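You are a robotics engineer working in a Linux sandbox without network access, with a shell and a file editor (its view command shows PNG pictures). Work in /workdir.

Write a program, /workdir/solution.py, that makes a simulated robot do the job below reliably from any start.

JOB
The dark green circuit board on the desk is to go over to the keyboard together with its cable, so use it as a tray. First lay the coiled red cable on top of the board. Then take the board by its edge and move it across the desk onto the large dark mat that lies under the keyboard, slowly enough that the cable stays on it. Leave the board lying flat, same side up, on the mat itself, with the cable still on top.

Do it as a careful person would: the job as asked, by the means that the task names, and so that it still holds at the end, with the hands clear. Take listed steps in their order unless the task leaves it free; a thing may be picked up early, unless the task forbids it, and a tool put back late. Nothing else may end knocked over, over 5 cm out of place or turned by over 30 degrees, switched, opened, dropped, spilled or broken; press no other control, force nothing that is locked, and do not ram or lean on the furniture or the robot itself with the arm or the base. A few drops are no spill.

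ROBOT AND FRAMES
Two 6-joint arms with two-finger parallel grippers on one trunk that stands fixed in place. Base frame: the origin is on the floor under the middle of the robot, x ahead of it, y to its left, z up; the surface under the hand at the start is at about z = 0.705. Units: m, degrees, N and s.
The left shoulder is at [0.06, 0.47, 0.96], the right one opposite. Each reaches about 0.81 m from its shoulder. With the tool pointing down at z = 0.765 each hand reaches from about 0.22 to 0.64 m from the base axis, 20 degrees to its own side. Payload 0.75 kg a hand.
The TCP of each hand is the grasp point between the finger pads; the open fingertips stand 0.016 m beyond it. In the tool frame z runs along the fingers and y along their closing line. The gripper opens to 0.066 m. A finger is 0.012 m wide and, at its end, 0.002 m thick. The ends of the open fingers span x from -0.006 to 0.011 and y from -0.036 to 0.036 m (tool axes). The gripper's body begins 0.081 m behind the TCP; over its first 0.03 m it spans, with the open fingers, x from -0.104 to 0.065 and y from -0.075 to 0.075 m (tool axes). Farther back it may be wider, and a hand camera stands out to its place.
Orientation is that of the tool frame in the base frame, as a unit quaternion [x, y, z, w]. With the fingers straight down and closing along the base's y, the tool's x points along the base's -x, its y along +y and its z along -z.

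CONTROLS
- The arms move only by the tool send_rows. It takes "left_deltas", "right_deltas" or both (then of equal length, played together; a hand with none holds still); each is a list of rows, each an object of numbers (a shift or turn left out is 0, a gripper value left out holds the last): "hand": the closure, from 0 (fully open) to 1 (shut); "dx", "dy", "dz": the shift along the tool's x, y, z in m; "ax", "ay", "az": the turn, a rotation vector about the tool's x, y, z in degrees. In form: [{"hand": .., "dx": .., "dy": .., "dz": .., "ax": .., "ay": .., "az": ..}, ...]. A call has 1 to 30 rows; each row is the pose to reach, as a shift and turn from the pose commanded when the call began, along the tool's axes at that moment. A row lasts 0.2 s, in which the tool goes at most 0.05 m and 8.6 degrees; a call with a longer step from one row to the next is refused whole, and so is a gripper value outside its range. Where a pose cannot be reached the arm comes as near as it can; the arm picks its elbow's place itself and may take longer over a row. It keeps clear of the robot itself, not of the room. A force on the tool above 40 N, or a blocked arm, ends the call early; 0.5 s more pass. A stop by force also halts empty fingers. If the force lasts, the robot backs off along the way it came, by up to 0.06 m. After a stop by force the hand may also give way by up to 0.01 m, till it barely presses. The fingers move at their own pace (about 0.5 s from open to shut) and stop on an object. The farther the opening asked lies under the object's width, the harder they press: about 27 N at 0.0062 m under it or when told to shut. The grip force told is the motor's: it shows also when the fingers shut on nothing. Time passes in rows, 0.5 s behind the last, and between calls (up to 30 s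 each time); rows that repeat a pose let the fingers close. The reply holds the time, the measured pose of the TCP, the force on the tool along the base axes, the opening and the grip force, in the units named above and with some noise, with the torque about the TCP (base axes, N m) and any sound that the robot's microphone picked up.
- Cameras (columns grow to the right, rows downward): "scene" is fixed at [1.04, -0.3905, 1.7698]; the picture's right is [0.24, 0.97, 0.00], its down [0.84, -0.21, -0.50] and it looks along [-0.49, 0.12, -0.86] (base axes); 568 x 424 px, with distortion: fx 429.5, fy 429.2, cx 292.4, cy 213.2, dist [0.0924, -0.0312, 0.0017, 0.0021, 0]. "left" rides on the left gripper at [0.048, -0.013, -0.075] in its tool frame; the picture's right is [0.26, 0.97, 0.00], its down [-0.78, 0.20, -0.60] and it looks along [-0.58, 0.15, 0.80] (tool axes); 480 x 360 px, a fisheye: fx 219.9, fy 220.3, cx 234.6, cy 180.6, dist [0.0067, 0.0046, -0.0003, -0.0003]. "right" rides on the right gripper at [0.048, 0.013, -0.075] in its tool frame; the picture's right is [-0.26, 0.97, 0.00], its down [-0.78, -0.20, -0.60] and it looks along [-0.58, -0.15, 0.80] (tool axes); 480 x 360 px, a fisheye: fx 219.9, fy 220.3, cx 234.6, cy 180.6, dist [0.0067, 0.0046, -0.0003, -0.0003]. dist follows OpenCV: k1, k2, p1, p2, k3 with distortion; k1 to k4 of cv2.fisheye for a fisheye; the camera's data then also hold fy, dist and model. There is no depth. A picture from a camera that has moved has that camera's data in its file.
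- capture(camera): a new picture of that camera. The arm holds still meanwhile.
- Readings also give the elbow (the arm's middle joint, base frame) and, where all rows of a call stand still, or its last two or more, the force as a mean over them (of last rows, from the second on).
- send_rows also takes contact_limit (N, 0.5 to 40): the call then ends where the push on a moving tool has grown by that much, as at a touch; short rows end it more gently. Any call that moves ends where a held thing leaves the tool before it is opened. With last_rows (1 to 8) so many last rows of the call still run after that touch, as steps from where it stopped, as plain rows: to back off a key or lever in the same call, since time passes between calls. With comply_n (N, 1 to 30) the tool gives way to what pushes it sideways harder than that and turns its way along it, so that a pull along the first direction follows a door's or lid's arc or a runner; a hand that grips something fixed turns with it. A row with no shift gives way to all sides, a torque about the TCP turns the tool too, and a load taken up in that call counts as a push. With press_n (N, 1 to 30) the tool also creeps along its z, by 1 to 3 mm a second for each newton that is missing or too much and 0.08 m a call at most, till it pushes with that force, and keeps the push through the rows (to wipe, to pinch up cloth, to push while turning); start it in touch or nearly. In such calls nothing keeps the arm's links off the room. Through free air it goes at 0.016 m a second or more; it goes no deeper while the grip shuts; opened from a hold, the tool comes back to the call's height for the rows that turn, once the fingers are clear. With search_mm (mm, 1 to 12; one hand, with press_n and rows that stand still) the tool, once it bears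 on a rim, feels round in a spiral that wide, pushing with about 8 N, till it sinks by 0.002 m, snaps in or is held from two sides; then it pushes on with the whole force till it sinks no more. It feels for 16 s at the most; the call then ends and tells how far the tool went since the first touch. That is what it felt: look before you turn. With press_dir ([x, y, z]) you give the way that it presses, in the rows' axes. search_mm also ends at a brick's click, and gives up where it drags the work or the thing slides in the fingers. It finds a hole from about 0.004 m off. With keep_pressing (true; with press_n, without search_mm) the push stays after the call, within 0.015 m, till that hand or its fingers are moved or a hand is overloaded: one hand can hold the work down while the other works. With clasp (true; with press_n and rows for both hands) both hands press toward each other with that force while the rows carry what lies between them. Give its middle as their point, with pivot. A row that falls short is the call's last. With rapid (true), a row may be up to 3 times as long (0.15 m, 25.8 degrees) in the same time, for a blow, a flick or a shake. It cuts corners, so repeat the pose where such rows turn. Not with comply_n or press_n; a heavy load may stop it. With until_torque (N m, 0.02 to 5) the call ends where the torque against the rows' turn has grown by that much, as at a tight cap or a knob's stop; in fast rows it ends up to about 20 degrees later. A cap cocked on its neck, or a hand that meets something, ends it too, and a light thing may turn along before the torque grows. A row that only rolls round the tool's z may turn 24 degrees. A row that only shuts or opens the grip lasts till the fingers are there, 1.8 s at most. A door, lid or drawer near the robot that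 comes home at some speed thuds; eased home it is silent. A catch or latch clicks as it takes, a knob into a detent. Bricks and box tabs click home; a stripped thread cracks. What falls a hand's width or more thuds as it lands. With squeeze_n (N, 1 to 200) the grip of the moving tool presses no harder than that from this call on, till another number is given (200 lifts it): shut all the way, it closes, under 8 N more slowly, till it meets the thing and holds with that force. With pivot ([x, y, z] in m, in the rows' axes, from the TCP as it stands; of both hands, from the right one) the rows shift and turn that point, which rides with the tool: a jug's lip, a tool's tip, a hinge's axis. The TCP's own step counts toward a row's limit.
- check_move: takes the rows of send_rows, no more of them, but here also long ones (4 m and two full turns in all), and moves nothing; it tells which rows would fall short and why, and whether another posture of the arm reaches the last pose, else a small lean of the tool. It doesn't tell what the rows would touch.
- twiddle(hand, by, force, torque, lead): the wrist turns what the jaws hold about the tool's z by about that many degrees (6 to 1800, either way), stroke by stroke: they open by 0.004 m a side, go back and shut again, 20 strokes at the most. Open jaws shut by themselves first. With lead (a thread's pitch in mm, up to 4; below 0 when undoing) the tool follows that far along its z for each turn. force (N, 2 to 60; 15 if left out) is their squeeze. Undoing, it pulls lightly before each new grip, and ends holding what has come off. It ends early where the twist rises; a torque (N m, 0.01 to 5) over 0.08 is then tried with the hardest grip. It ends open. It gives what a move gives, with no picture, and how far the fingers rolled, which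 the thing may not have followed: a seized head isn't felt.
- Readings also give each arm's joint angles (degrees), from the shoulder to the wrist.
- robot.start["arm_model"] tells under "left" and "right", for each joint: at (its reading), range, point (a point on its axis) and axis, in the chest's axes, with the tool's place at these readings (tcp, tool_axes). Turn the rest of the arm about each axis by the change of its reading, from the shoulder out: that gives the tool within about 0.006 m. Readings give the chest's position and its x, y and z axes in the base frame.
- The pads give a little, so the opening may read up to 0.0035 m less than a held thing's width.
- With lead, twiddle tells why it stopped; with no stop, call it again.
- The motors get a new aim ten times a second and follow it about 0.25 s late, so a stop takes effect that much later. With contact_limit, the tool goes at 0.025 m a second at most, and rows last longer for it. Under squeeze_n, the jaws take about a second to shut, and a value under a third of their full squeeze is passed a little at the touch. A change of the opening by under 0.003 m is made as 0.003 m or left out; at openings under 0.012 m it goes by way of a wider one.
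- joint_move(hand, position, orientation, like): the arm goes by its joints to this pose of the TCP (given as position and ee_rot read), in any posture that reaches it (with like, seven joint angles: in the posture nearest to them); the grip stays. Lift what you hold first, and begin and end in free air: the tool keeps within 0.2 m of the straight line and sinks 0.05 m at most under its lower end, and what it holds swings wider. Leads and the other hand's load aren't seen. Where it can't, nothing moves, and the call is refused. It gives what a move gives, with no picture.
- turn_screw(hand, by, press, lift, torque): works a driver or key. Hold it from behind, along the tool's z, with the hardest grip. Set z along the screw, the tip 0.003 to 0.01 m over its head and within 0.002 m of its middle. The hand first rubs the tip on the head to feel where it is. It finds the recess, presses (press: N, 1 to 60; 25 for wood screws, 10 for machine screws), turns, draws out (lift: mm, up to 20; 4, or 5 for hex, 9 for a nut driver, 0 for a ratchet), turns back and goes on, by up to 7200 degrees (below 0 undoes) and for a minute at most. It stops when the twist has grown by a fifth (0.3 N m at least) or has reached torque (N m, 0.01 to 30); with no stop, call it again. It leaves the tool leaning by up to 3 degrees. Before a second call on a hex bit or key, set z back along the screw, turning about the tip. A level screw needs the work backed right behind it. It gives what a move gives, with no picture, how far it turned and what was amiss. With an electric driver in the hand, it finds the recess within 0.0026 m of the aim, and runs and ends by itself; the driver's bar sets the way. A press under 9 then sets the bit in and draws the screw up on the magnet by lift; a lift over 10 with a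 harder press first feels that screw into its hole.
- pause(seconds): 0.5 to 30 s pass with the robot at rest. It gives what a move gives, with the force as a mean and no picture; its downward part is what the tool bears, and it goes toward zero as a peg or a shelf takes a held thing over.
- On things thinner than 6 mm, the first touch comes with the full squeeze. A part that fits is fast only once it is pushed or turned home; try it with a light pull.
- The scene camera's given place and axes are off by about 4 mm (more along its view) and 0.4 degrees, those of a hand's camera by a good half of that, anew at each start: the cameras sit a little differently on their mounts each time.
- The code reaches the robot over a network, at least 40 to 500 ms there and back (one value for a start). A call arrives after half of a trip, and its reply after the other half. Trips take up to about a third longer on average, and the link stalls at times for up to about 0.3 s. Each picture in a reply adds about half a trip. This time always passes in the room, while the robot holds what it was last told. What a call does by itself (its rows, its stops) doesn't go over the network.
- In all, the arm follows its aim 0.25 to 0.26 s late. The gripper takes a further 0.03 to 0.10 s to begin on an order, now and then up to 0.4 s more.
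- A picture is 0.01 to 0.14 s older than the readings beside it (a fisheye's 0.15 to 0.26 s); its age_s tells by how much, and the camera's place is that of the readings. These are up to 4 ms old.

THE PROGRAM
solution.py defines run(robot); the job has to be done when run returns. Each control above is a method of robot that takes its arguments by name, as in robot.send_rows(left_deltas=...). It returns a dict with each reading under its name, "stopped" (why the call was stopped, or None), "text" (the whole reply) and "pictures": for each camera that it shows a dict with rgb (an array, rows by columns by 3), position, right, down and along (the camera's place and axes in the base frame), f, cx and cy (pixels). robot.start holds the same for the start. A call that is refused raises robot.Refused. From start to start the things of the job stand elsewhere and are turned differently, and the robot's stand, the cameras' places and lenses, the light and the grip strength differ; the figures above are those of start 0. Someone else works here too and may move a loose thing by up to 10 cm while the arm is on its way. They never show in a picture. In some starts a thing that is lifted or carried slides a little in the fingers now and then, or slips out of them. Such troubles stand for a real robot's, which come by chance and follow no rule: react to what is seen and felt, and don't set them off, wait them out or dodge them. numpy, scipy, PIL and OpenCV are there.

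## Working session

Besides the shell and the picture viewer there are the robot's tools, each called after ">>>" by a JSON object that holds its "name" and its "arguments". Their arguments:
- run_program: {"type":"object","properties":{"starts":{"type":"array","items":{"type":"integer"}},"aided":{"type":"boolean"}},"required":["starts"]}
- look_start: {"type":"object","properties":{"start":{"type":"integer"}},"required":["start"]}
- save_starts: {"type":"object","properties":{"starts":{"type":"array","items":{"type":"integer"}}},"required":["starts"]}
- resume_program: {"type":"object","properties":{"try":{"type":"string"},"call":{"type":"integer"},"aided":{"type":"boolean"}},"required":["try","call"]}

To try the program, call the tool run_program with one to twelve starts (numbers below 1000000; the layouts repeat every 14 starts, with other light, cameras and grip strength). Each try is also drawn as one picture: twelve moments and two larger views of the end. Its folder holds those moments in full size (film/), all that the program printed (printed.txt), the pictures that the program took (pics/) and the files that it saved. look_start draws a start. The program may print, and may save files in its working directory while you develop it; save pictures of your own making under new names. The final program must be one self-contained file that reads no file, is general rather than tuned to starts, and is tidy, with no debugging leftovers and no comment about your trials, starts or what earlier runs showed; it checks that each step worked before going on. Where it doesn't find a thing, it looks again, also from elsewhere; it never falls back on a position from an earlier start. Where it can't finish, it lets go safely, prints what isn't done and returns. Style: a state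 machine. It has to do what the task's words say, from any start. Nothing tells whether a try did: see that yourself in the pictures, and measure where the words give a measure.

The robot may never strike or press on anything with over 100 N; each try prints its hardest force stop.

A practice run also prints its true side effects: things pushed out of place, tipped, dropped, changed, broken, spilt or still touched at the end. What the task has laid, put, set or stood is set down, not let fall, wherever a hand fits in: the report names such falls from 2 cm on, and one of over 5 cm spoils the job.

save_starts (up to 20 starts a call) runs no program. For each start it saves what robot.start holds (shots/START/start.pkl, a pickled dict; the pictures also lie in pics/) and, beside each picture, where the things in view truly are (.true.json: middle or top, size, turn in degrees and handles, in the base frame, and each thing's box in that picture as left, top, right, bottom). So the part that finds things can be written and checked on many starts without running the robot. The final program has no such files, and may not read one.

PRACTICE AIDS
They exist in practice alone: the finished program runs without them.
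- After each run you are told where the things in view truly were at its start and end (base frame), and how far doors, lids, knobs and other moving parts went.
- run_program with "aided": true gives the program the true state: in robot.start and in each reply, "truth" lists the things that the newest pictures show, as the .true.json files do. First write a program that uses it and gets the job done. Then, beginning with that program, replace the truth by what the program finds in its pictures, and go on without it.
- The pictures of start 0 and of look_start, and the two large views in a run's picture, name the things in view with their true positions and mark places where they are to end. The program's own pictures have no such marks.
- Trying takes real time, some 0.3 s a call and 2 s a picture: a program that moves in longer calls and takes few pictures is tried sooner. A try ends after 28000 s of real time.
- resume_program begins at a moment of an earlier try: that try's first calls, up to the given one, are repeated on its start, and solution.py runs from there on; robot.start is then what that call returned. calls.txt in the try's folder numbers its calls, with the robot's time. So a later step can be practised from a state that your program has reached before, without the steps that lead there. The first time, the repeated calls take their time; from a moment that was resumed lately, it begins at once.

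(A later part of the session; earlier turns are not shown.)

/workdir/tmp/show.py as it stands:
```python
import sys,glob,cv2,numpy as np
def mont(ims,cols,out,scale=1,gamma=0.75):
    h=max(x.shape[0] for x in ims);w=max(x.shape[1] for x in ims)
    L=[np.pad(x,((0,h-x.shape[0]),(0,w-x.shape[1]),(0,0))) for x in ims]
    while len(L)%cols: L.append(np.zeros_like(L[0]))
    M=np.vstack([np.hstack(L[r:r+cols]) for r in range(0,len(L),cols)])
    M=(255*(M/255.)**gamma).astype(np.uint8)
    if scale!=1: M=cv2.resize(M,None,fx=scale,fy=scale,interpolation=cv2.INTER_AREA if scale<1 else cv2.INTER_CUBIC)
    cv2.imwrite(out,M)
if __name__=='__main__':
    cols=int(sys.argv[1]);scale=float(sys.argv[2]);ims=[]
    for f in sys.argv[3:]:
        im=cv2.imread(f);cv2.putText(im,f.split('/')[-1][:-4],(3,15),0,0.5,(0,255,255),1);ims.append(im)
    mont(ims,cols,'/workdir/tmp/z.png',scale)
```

```bash
cd /workdir; cat src/f_job.py src/z_dev.py build.sh
```

```text
# ---------------------------------------------------------------- the job

class Job:
    """The state machine: each state is a method that returns the next one."""

    MAX_SETBACKS = 12
    MAX_INSPECTIONS = 20

    def __init__(self, robot):
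        self.robot = robot
        self.left, self.right = self.arms = Arm(robot, "left"), Arm(robot, "right")
        self.estimator = Estimator(self.arms)
        self.map = DeskMap()
        self.planner = Planner(self.arms, self.map)
        self.arm = self.left
        self.calibrated = set()
        self.board = self.cable = None
        self.grip = self.seat = self.route = self.lift = None
        self.holding = None
        self.lies_flat = self.cable_laid = self.board_delivered = False
        self.inspections = 0

    def run(self):
        state, setbacks = self.survey, 0
        while state:
            try:
                state = state()
            except (Setback, self.robot.Refused) as trouble:
                print(f"{state.__name__}: {trouble}")
                setbacks += 1
                if setbacks > self.MAX_SETBACKS + 3:
                    break
                state = self.recover if setbacks < self.MAX_SETBACKS else self.finish
        if not self.cable_laid:
            print("Not done: the cable was not seen lying on the board.")
        if not self.board_delivered:
            print("Not done: the board was not seen lying flat on the mat.")
        if self.cable_laid and self.board_delivered:
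            print("Done: the board lies on the mat with the cable on top.")

    # ---- moving about

    def travel(self, goal, gap=None):
        """Go to the goal by way of the height at which nothing is in the way."""
        arm = self.arm
        arm.rise(TRAVEL_HEIGHT)
        above = goal.raised(max(0.0, TRAVEL_HEIGHT - goal.p[2]))
        arm.follow(arm.line(arm.hand, above) + arm.line(above, goal), gap)

    def park(self, arm):
        if not arm.parked:
            arm.rise(TRAVEL_HEIGHT)
            place = (0.34, 0.36 * np.sign(arm.shoulder[1]), 0.98)
            arm.move(Pose(place, hand_down(0)), gap=FULL_GAP)
            arm.parked = True

    def use(self, arm):
        """Make this the working arm, with the other out of its way."""
        self.park(self.left if arm is self.right else self.right)
        self.arm = arm

    def nearest_arm(self, point):
        distance = {arm: np.linalg.norm(point - arm.shoulder) for arm in self.arms}
        distance[self.arm] -= 0.15
        return min(self.arms, key=distance.get)

    # ---- looking

    def scene(self):
        picture = self.robot.capture(camera="scene")["pictures"]["scene"]
        return View(picture, camera_pose(picture))

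    def sight_board(self, view, joints, search=True):
        """Find the board in a hand's picture and calibrate on it; tells if it was there."""
        desk = self.estimator.desk
        fit = self.board and fit_board(view, self.board)
        if not fit and search:
            guesses = (guess for _, guess in board_candidates(view, desk))
            fit = next(filter(None, (fit_board(view, guess) for guess in guesses)), None)
        if not fit:
            return False
        on_wood = self.map.corner is None or self.map.off_mat(fit[0])
        board = self.estimator.sight(self.arm, joints, *fit, on_wood)
        self.lies_flat = board is not None
        self.board = board or fit[0]
        return True

    def board_leads(self):
        """Places at which to look for the board, the most likely first."""
        if self.board:
            yield self.board.p
        for _, guess in board_candidates(self.scene(), self.estimator.desk, count=2):
            yield guess.p
        yield from self.search_pattern()

    def search_pattern(self):
        for y, x in itertools.product((0.3, 0.1, -0.12), (0.38, 0.55)):
            yield np.array([x, y, self.estimator.desk])

    def look_at(self, point, twist=0.0, tilt=0.0, distance=0.17):
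        point = np.clip(point, (0.3, -0.3, 0), (0.7, 0.5, 1))
        self.travel(self.arm.looking_at(point, distance, twist, tilt), gap=FULL_GAP)
        return self.arm.look()

    def locate_board(self):
        """Look at the board from above; gives the picture."""
        for point in self.board_leads():
            self.use(self.nearest_arm(point))
            for _ in range(2):
                view, joints = self.look_at(point, twist=-heading(point - self.arm.shoulder) / 2)
                if not self.sight_board(view, joints):
                    break
                if np.linalg.norm(self.board.p[:2] - point[:2]) < 0.04:
                    return self.arm.view(view.picture)[0]
                point = self.board.p
        raise Setback("the board is not found")

    def calibrate(self):
        """See the board with the wrist in several postures, once for each arm."""
        if self.arm not in self.calibrated:
            seen = [self.sight_board(*self.look_at(self.board.p, twist, tilt))
                    for twist, tilt in ((-1.0, 0.0), (1.0, 0.3), (0.0, 0.5))]
            if sum(seen) < 2:
                raise Setback("the board is not seen well enough to calibrate on it")
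            self.calibrated.add(self.arm)

    def map_desk(self):
        """Map the mat and the keyboard with the working hand, or else with the other one."""
        for arm in (self.arm, self.left if self.arm is self.right else self.right):
            self.use(arm)
            side = 0.0 if self.map.corner is None else self.map.corner[1]
            views = []
            for x in (0.33, 0.45, 0.57):
                point = np.array([x, side - 0.11, self.estimator.desk])
                views.append(self.look_at(point, -heading(point - arm.shoulder), distance=0.23)[0])
            if self.map.update(views, self.estimator.desk, self.board):
                return
        raise Setback("the mat and the keyboard are not found")

    def sight_cable(self, view, area=WORK_AREA):
        """The cable's pose in this picture, on the desk or on the board, or None."""
        found = find_cable(view, self.estimator.desk, area)
        if found and (abs(self.board.inverse().at(found[1].p)[:2]) < BOARD_HALF).all():
            found = find_cable(view, self.board.p[2] + 4 * MM, square(found[1].p, 0.08))
        return found[1] if found and found[0] > 0.2 else None

    def cable_leads(self):
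        if self.cable:
            yield self.cable.p
        found = find_cable(self.scene(), self.estimator.desk)
        if found:
            yield found[1].p
        yield from self.search_pattern()

    def locate_cable(self):
        for point in self.cable_leads():
            self.use(self.nearest_arm(point))
            for _ in range(2):
                cable = self.sight_cable(self.look_at(point, -heading(point - self.arm.shoulder))[0])
                if not cable:
                    break
                if np.linalg.norm(cable.p[:2] - point[:2]) < 0.03:
                    return cable
                point = cable.p
        raise Setback("the cable is not found")

    def board_in_hand(self):
        """Measure the grip anew from the hand's picture; tells if the board is still held."""
        hand = self.arm.hand
        fit = fit_board(self.arm.look()[0], hand * self.grip.inverse())
        if not fit:
            return False
        self.grip = fit[0].inverse() * hand
        x, y, z = self.grip.at(TIP)
        return abs(x) < BOARD_HALF[0] and abs(y - BRACKET_Y) < 7 * MM and z < BRACKET_HEIGHT - 5 * MM

    # ---- states

    def survey(self):
        """Get a first idea of where things are, calibrate and map the desk."""
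        pictures = self.robot.start["pictures"]
        views = [View(pictures["scene"], camera_pose(pictures["scene"])),
                 self.left.view(pictures["left"])[0]]
        candidates = [board_candidates(view, DESK_HEIGHT)[0] for view in views]
        self.board = max(candidates, key=lambda candidate: candidate[0])[1]
        found = [found for found in (find_cable(view, DESK_HEIGHT) for view in views) if found]
        self.cable = max(found, key=lambda found: found[0])[1] if found else None
        return self.inspect

    def inspect(self):
        """See how things stand and choose what is to be done next."""
        self.inspections += 1
        if self.inspections > self.MAX_INSPECTIONS:
            return self.finish
        self.cable_laid = self.board_delivered = False
        view = self.locate_board()
        if self.map.corner is None:
            self.calibrate()
            self.map_desk()
        cable = self.sight_cable(view, square(self.board.p, 0.13))
        self.cable = cable or self.cable
        self.cable_laid = bool(cable) and lies_on(cable, self.board)
        self.board_delivered = (self.lies_flat and self.map.mat_margin(self.board) > 5 * MM
                                and self.map.keyboard_margin(self.board) > 0)
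        if not self.cable_laid:
            return self.take_cable
        return self.finish if self.board_delivered else self.take_board

    def take_cable(self):
        self.cable = self.locate_cable()
        arm, self.grip, self.seat = self.planner.cable_way(self.cable, self.board)
        self.use(arm)
        self.calibrate()
        self.travel((self.cable * self.grip).raised(0.06), gap=FULL_GAP)
        for height in (CABLE_HOVER, 0.0, None):
            cable = self.sight_cable(arm.look()[0], square(self.cable.p, 0.08))
            allowed = {CABLE_HOVER: 0.02, 0.0: 0.008, None: 0.007}[height]
            if not cable or np.linalg.norm(cable.p[:2] - self.cable.p[:2]) > allowed:
                raise Setback("the cable is no longer where it was")
            if height is not None:
                self.cable = Pose(cable.p, self.cable.R)
                goal = (self.cable * self.grip).raised(height)
                if not height:
                    arm.set_gap(CABLE_GAP)
                arm.move(goal, stride=10 * MM, free=height > 0)
        if arm.miss(goal)[2] > 2 * MM:
            arm.move(goal, free=False)
        if np.linalg.norm(arm.miss(goal)) > 6 * MM:
            raise Setback("the fingers did not get down round the coil")
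        self.holding = "cable"
        self.grip = self.cable.inverse() * arm.hand
        arm.set_gap(0.0)
        arm.move(arm.hand.raised(CABLE_HOVER), stride=8 * MM, free=False)
        if arm.gap < 2 * MM:
            self.holding = None
            raise Setback("the cable is not in the hand")
        return self.lay_cable

    def lay_cable(self):
        arm = self.arm
        for _ in range(4):
            goal = self.board * self.seat * self.grip
            arm.move(goal.raised(CABLE_HOVER - 5 * MM), stride=15 * MM)
            if arm.gap < 2 * MM:
                self.holding = None
                raise Setback("the cable has slipped out")
            if not self.sight_board(*arm.look()):
                raise Setback("the board is not under the cable")
            goal = self.board * self.seat * self.grip
            if np.linalg.norm(arm.miss(goal)[:2]) < 8 * MM:
                break
        else:
            raise Setback("the cable can't be brought over the board")
        arm.move(goal, stride=5 * MM, free=False)
        self.cable = self.board * self.seat
        self.let_go(CABLE_GAP)
        return self.inspect

    def take_board(self):
        if self.inspections > 1:
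            self.map_desk()
        arm, self.grip, self.route, self.lift = self.planner.board_way(self.board, self.estimator.desk)
        self.use(arm)
        self.calibrate()
        self.travel((self.board * self.grip).raised(0.06), gap=FULL_GAP)
        for height in (22 * MM, 0.0):
            if (not self.sight_board(*arm.look(), search=False)
                    or np.linalg.norm(self.board.p[:2] - self.route[0].p[:2]) > 0.02):
                raise Setback("the board is no longer where it was")
            goal = (self.board * self.grip).raised(height)
            if not height:
                arm.set_gap(BRACKET_GAP)
                arm.settle(goal.raised(22 * MM), tolerance=2 * MM)
            arm.move(goal, stride=6 * MM, free=height > 0)
        if arm.miss(goal)[2] > 1.5 * MM:
            arm.move(goal, free=False)
        seen = self.sight_board(*arm.look(), search=False)
        miss = self.board.R.T @ arm.miss(self.board * self.grip)
        if not seen or abs(miss[0]) > 0.012 or abs(miss[1]) > 5 * MM or miss[2] > 4 * MM:
            raise Setback("the fingers did not get down round the bracket")
        self.holding = "board"
        self.grip = self.board.inverse() * arm.hand
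        arm.set_gap(0.0)
        return self.move_board

    def move_board(self):
        arm = self.arm
        self.estimator.forget_board()
        start = self.board
        legs = [[start.raised(self.lift * share) for share in (0.25, 0.5, 0.75, 1)]]
        steps = [step.raised(self.lift) for step in self.route[1:]]
        legs += np.array_split(steps, -(-len(steps) // 16))
        for leg in legs:
            self.board = leg[-1]
            arm.follow([step * self.grip for step in leg], free=False)
            if not self.board_in_hand():
                raise Setback("the board is not held well")
        self.board = self.route[-1]
        arm.move((self.board * self.grip).raised(-MM), stride=3 * MM, free=False)
        self.let_go(BRACKET_GAP)
        return self.inspect

    def let_go(self, gap):
        self.arm.set_gap(gap)
        self.holding = None
        self.estimator.forget_board()
        self.arm.move(self.arm.hand.raised(CABLE_HOVER), stride=8 * MM, free=False)

    def put_down(self):
        """Set down whatever may be in the hand where it is, and get clear of it."""
        if self.holding:
            hand = self.arm.hand
            thing = hand * self.grip.inverse()
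            drop = thing.p[2] - self.estimator.desk - MAT_THICKNESS
            self.arm.move(hand.raised(-max(0.0, drop)), stride=5 * MM, free=False)
            if self.holding == "cable":
                self.cable = thing
            else:
                self.board = Pose.level(*thing.p[:2], self.estimator.desk, thing.yaw)
            self.let_go(CABLE_GAP if self.holding == "cable" else BRACKET_GAP)

    def recover(self):
        self.put_down()
        self.estimator.forget_board()
        return self.inspect

    def finish(self):
        self.put_down()
        self.park(self.arm)
        return None


def run(robot):
    Job(robot).run()


# ======== development only
import pickle as _pk, sys as _sys, traceback as _tb
np.set_printoptions(precision=1, suppress=True, linewidth=200)
class _Proxy:
    def __init__(s, robot):
        s._r = robot; s.start = robot.start; s.Refused = robot.Refused; s.truth = robot.start.get('truth'); s.n = 0; s.t = 0; s.log = []
    def __getattr__(s, k):
        f = getattr(s._r, k)
        def g(**kw):
            r = f(**kw); s.n += 1
            if r.get('truth') is not None: s.truth = r['truth']
            if 'time' in r: s.t = r['time']
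            if r.get('stopped'): print('   STOP', r['text'][:400])
            s.last = r
            return r
        return g
def _fmt(p): return '(%.1f %.1f %.1f yaw %.1f tilt %.1f)' % (*(p.p * 1000), np.degrees(p.yaw), np.degrees(p.tilt))
def _truth(px):
    if not px.truth: return ''
    return ' T:' + ' '.join('%s %s y%.0f t%.0f z%s' % (t['name'][:4], t['centre'], t['yaw'], t['tilt'], t['foot_top_z']) for t in px.truth if t['name'] in ('sound card', 'coiled cable'))
def _wrap(cls, name, after):
    f = getattr(cls, name)
    def g(self, *a, **k):
        r = f(self, *a, **k); after(self, r, *a, **k); return r
    g.__name__ = name
    setattr(cls, name, g)
def _state(name):
    f = getattr(Job, name)
    def g(self):
        print('== %s call %d t %.0f' % (name, self.robot.n, self.robot.t)); return f(self)
    g.__name__ = name
    setattr(Job, name, g)
for _n in ('survey', 'inspect', 'take_cable', 'lay_cable', 'take_board', 'move_board', 'recover', 'finish'): _state(_n)
def _fol(s, r, poses, gap=None, free=True):
    if poses[-1].p[2] < 0.8 or _V:
        h = s.hand
        print('  %3d %s to %s miss %s rot %s F %s gap %.1f' % (s.robot.n, s.name[0], _fmt(poses[-1]), s.miss(poses[-1]) * 1000, np.degrees(turn_vector(h.R @ poses[-1].R.T)), s.robot.last[s.name + '_ft_force'], s.gap * 1000))
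_V = False
_wrap(Arm, 'follow', _fol)
_wrap(Arm, 'set_gap', lambda s, r, gap: print('  %3d gap %.1f -> %.1f force %s hand %s' % (s.robot.n, gap * 1000, s.gap * 1000, s.robot.last[s.name + '_finger_force'], _fmt(s.hand))))
_wrap(Job, 'sight_board', lambda s, r, *a, **k: print('  %3d board' % s.robot.n, r, s.lies_flat, s.board and _fmt(s.board), 'desk %.1f' % (s.estimator.desk * 1000), np.degrees(s.arm.errors[:6]), s.arm.errors[6:9] * 1000, _truth(s.robot)))
_wrap(Job, 'sight_cable', lambda s, r, *a, **k: print('  %3d cable' % s.robot.n, r and _fmt(r), r and ('rel ' + _fmt(s.board.inverse() * r))))
_wrap(Job, 'board_in_hand', lambda s, r: print('  %3d inhand' % s.robot.n, r, 'tip', s.grip.at(TIP) * 1000, 'board', _fmt(s.arm.hand * s.grip.inverse()), 'rot', np.degrees(turn_vector(turn(-Z * (s.arm.hand * s.grip.inverse()).yaw) @ (s.arm.hand * s.grip.inverse()).R)), _truth(s.robot)))
def _map(s, r, views, desk, board):
    print('  map', r, s.corner is not None and s.corner * 1000)
    if s.mat_depth is not None:
        im = np.stack([np.nan_to_num(128 + 200 * s.warmth, nan=0)] * 3, -1).clip(0, 255)
        im[..., 1] += 70 * (s.mat_depth > 0); im[..., 2] += 90 * (s.keyboard_distance < 0) + s.grooves * 600
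        _map.k = getattr(_map, 'k', 0) + 1
        cv2.imwrite('map%d.png' % _map.k, im.clip(0, 255).astype(np.uint8)[::-1, ::-1])
_wrap(DeskMap, 'update', _map)
_wrap(Planner, 'board_way', lambda s, r, board, desk: print('  way', r[0].name, 'grip', _fmt(r[1]), 'to', _fmt(r[2][-1]), 'rows', len(r[2]), 'lift', r[3], 'reach %.3f %.3f' % (r[0].posture(r[2][0] * r[1])[0], r[0].posture(r[2][-1] * r[1])[0]), 'margins %.0f %.0f' % (s.map.mat_margin(r[2][-1]) * 1000, s.map.keyboard_margin(r[2][-1]) * 1000), 'room %.0f' % (1000 * min(s.map.headroom(b * r[1]) for b in r[2]))))
_wrap(Planner, 'cable_way', lambda s, r, cable, board: print('  cable way', r[0].name, 'grip', _fmt(r[1]), 'seat', _fmt(r[2]), 'reach %.3f %.3f' % (r[0].posture(cable * r[1])[0], r[0].posture(board * r[2] * r[1])[0])))
def run(robot):
    job = Job(_Proxy(robot))
    job.run()
    if job.board and job.map.corner is not None:
        print('end board', _fmt(job.board), 'margins %.0f %.0f' % (job.map.mat_margin(job.board) * 1000, job.map.keyboard_margin(job.board) * 1000), 'leads', np.degrees(job.left.lead), np.degrees(job.right.lead))
cd /workdir; cat src/[a-f]_*.py > main.py
if [ "$1" = final ]; then cp main.py solution.py; else cat main.py src/z_dev.py > solution.py; fi
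python3 -c "import solution"
```

```bash
cd /workdir; R=runs/004_start0/pics; python3 tmp/show.py 3 1.3 $R/063_left.png $R/065_left.png $R/070_left.png $R/085_left.png $R/035_left.png $R/040_left.png; cat runs/004_start0/calls.txt | sed -n 58,76p; ls $R | tr '\n' ' ' | head -c 600
```

```text
58 112.2 s capture
59 114.5 s send_rows
60 114.7 s capture
61 120.6 s send_rows
62 124.4 s send_rows
63 124.7 s capture
64 127.7 s send_rows
65 128.0 s capture
66 130.0 s send_rows
67 131.4 s send_rows
68 132.7 s send_rows
69 134.1 s send_rows
70 136.1 s send_rows
71 136.3 s capture
72 139.9 s send_rows
73 144.1 s send_rows
74 144.4 s capture
75 148.9 s send_rows
76 149.1 s capture
000_left.json 000_left.png 000_right.json 000_right.png 000_scene.json 000_scene.png 004_left.json 004_left.png 007_left.json 007_left.png 010_left.json 010_left.png 013_left.json 013_left.png 015_left.json 015_left.png 018_left.json 018_left.png 021_left.json 021_left.png 023_left.json 023_left.png 026_left.json 026_left.png 028_left.json 028_left.png 032_left.json 032_left.png 035_left.json 035_left.png 037_left.json 037_left.png 040_left.json 040_left.png 042_left.json 042_left.png 046_left.json 046_left.png 052_left.json 052_left.png 060_left.json 060_left.png 063_left.json 063_left.png 06
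```

View /workdir/tmp/z.png

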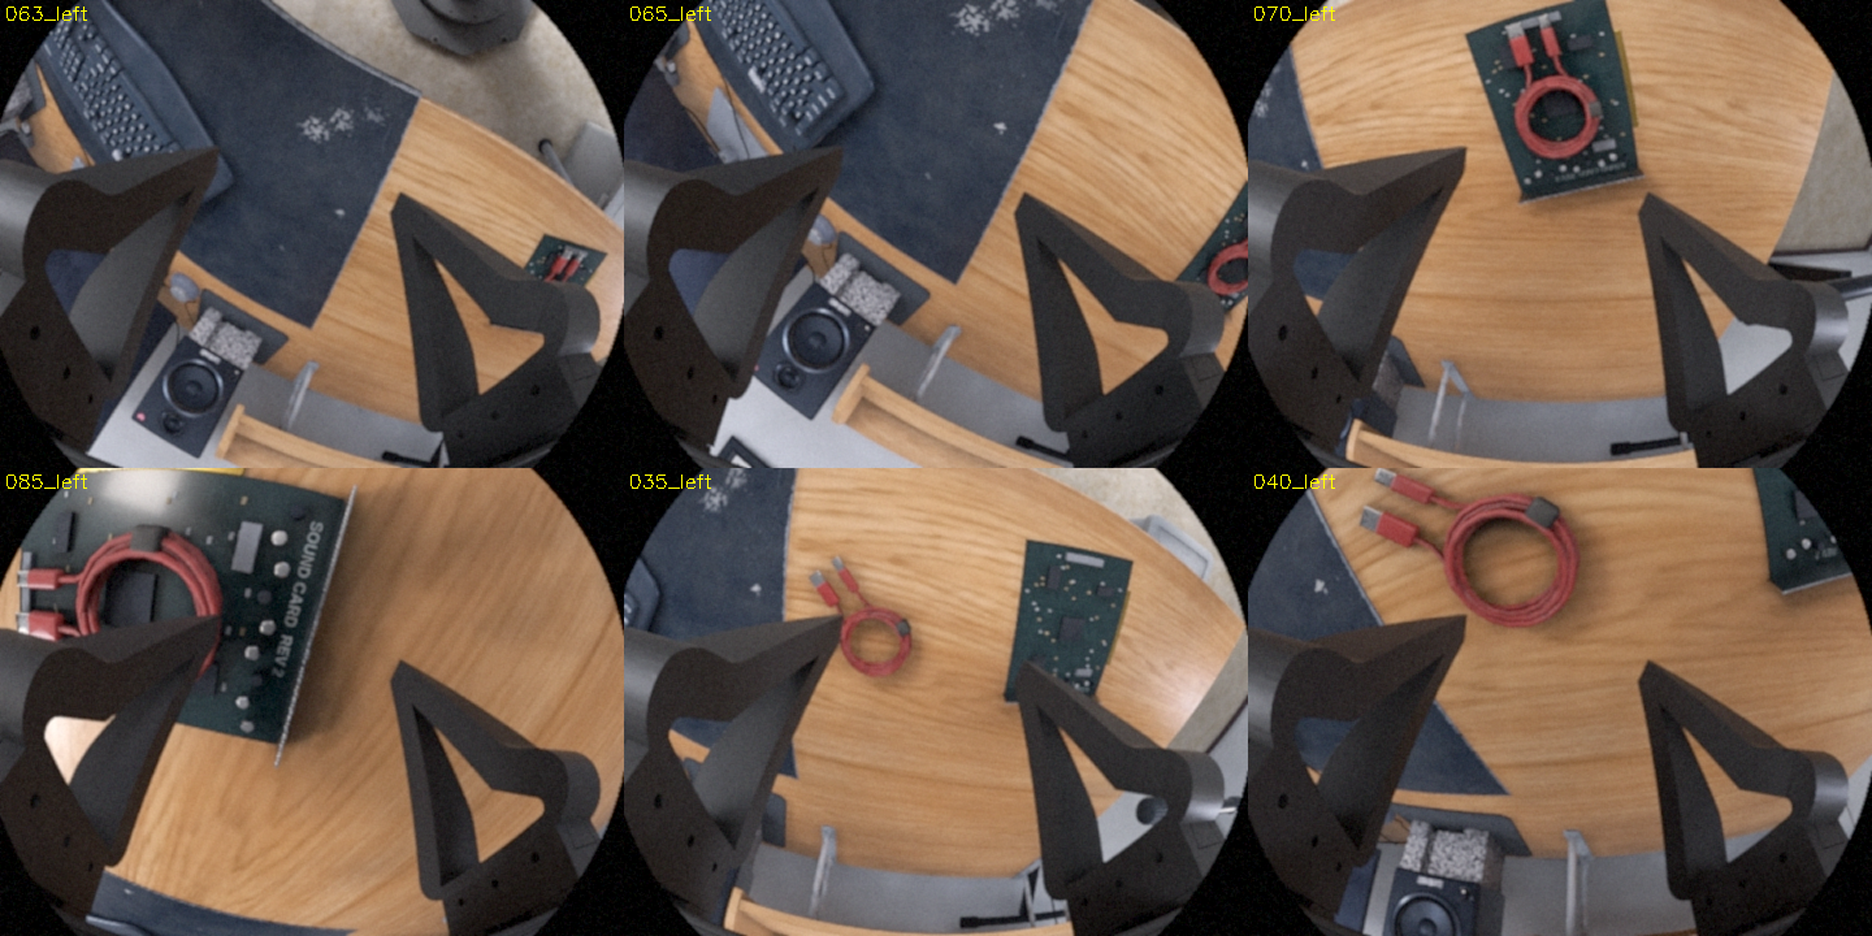

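```bash
cd /workdir; R=runs/004_start0/pics; python3 tmp/show.py 3 1.3 $R/082_left.png $R/085_left.png $R/092_left.png $R/046_left.png $R/052_left.png $R/116_left.png; cat $R/092_left.json
```

```text
{"position": [0.4884, 0.2844, 0.8043], "right": [0.9097, 0.413, 0.0438], "down": [0.3435, -0.8075, 0.4796], "along": [0.2335, -0.4212, -0.8765], "f": 219.9, "cx": 234.6, "cy": 180.6, "fy": 220.3, "dist": [0.0067, 0.0046, -0.0003, -0.0003], "model": "fisheye", "age_s": 0.232}
```

View /workdir/tmp/z.png

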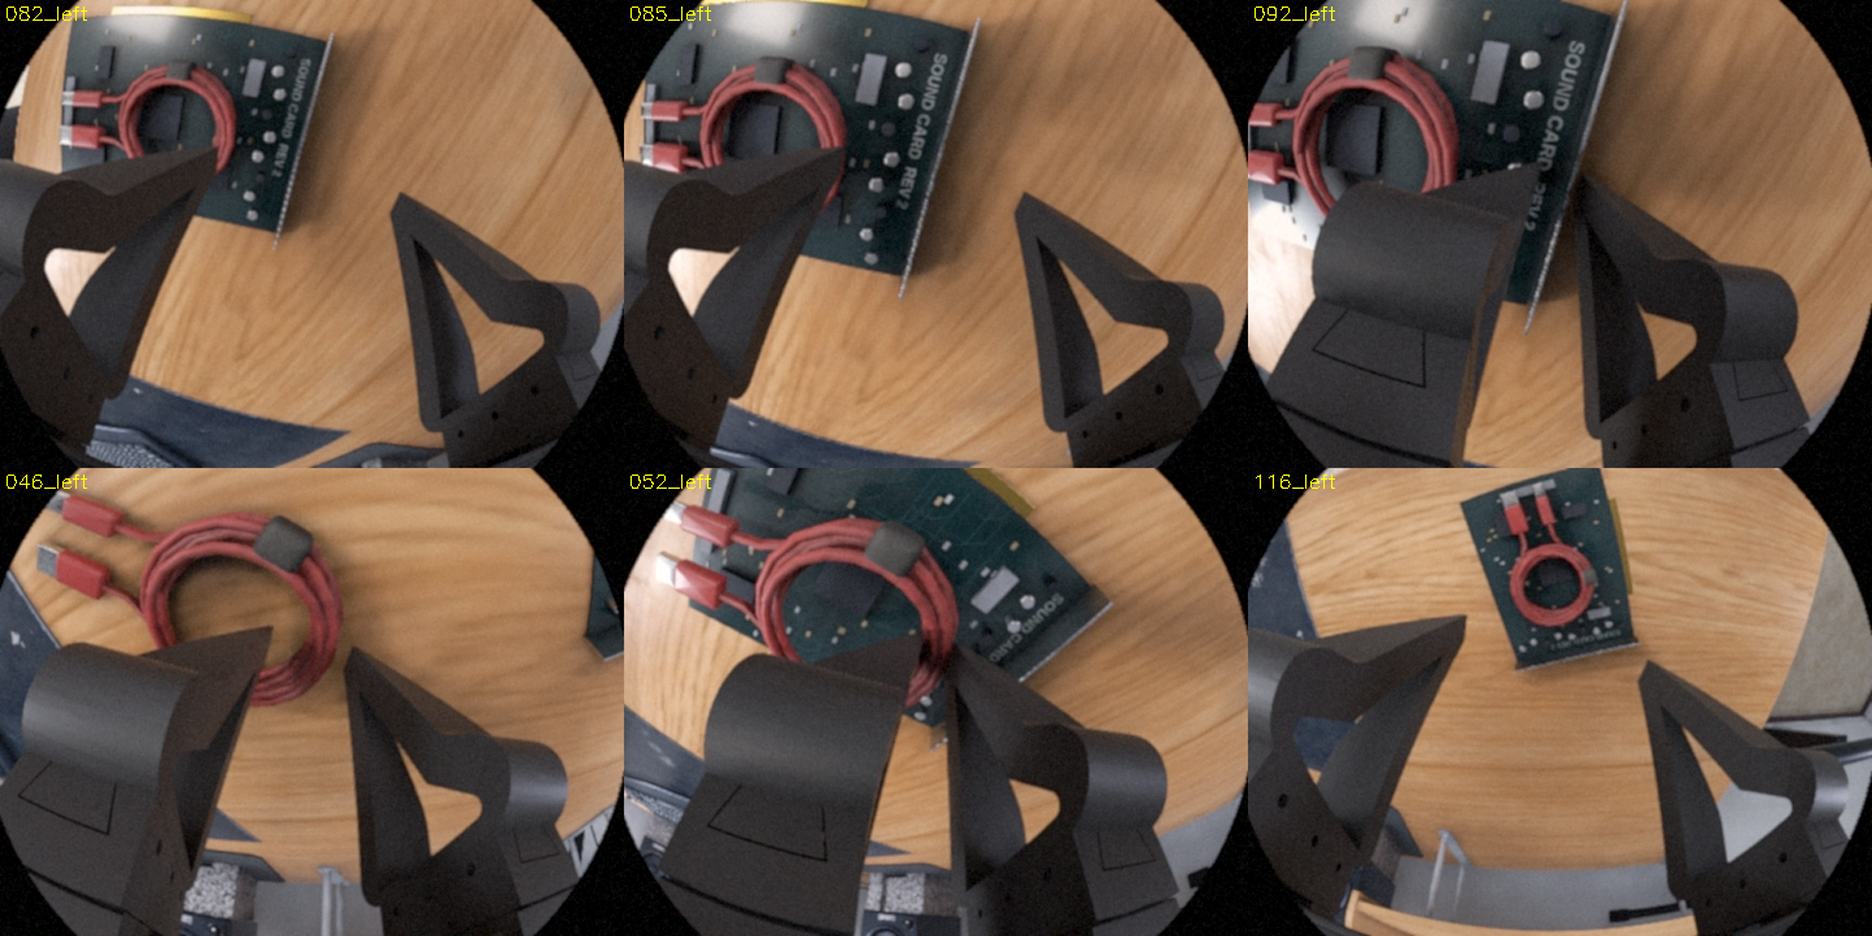

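```bash
cd /workdir; R=runs/004_start0; python3 tmp/show.py 2 1.5 $R/map1.png $R/map2.png $R/map3.png $R/map5.png; cat tmp/show.py; cat tmp/t_mat.py | head -60
```

```text
import sys,glob,cv2,numpy as np
def mont(ims,cols,out,scale=1,gamma=0.75):
    h=max(x.shape[0] for x in ims);w=max(x.shape[1] for x in ims)
    L=[np.pad(x,((0,h-x.shape[0]),(0,w-x.shape[1]),(0,0))) for x in ims]
    while len(L)%cols: L.append(np.zeros_like(L[0]))
    M=np.vstack([np.hstack(L[r:r+cols]) for r in range(0,len(L),cols)])
    M=(255*(M/255.)**gamma).astype(np.uint8)
    if scale!=1: M=cv2.resize(M,None,fx=scale,fy=scale,interpolation=cv2.INTER_AREA if scale<1 else cv2.INTER_CUBIC)
    cv2.imwrite(out,M)
if __name__=='__main__':
    cols=int(sys.argv[1]);scale=float(sys.argv[2]);ims=[]
    for f in sys.argv[3:]:
        im=cv2.imread(f);cv2.putText(im,f.split('/')[-1][:-4],(3,15),0,0.5,(0,255,255),1);ims.append(im)
    mont(ims,cols,'/workdir/tmp/z.png',scale)
import pickle,json,time,sys
sys.path.insert(0,'tmp')
from show import mont
import kin
exec(open('src/a_geometry.py').read()+open('src/b_vision.py').read())
ims=[]
for run,i in [('003_start1',21),('003_start4',23),('003_start12',20),('003_start1',29),('003_start12',1)]:
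    LOG=pickle.load(open(f'runs/{run}/log.pkl','rb'));L=LOG[i];n=L['arm'];pic=L['pictures'][n]
    v=View(pic,camera_pose(pic));v.hide_fingers(Pose(*kin.toolfromcam(LOG[0],n,pic)),0.066)
    g=Grid((0.1,0.8,-0.55,0.15),0.002,Pose(Z*0.707));rgb,seen=v.flatten(g)
    w,r=tints(cv2.GaussianBlur(rgb,(0,0),2))
    lum=np.log(rgb.mean(2)+8)
    hp=lum-cv2.medianBlur((lum*40).astype(np.uint8),11)/40.
    dark=blur(np.clip(-hp-0.0,0,0.4),5)
    f=lambda a:(np.clip(a,0,255)*seen[...,None] if a.ndim==3 else np.repeat((np.clip(a,0,255)*seen)[...,None],3,2)).astype(np.uint8)[::-1,::-1,::-1]
    ims.append([f(255*(rgb/255)**0.6),f(128+w*200),f(dark*2000)])
mont([x[k] for k in range(3) for x in ims],5,'tmp/z.png',gamma=1)
```

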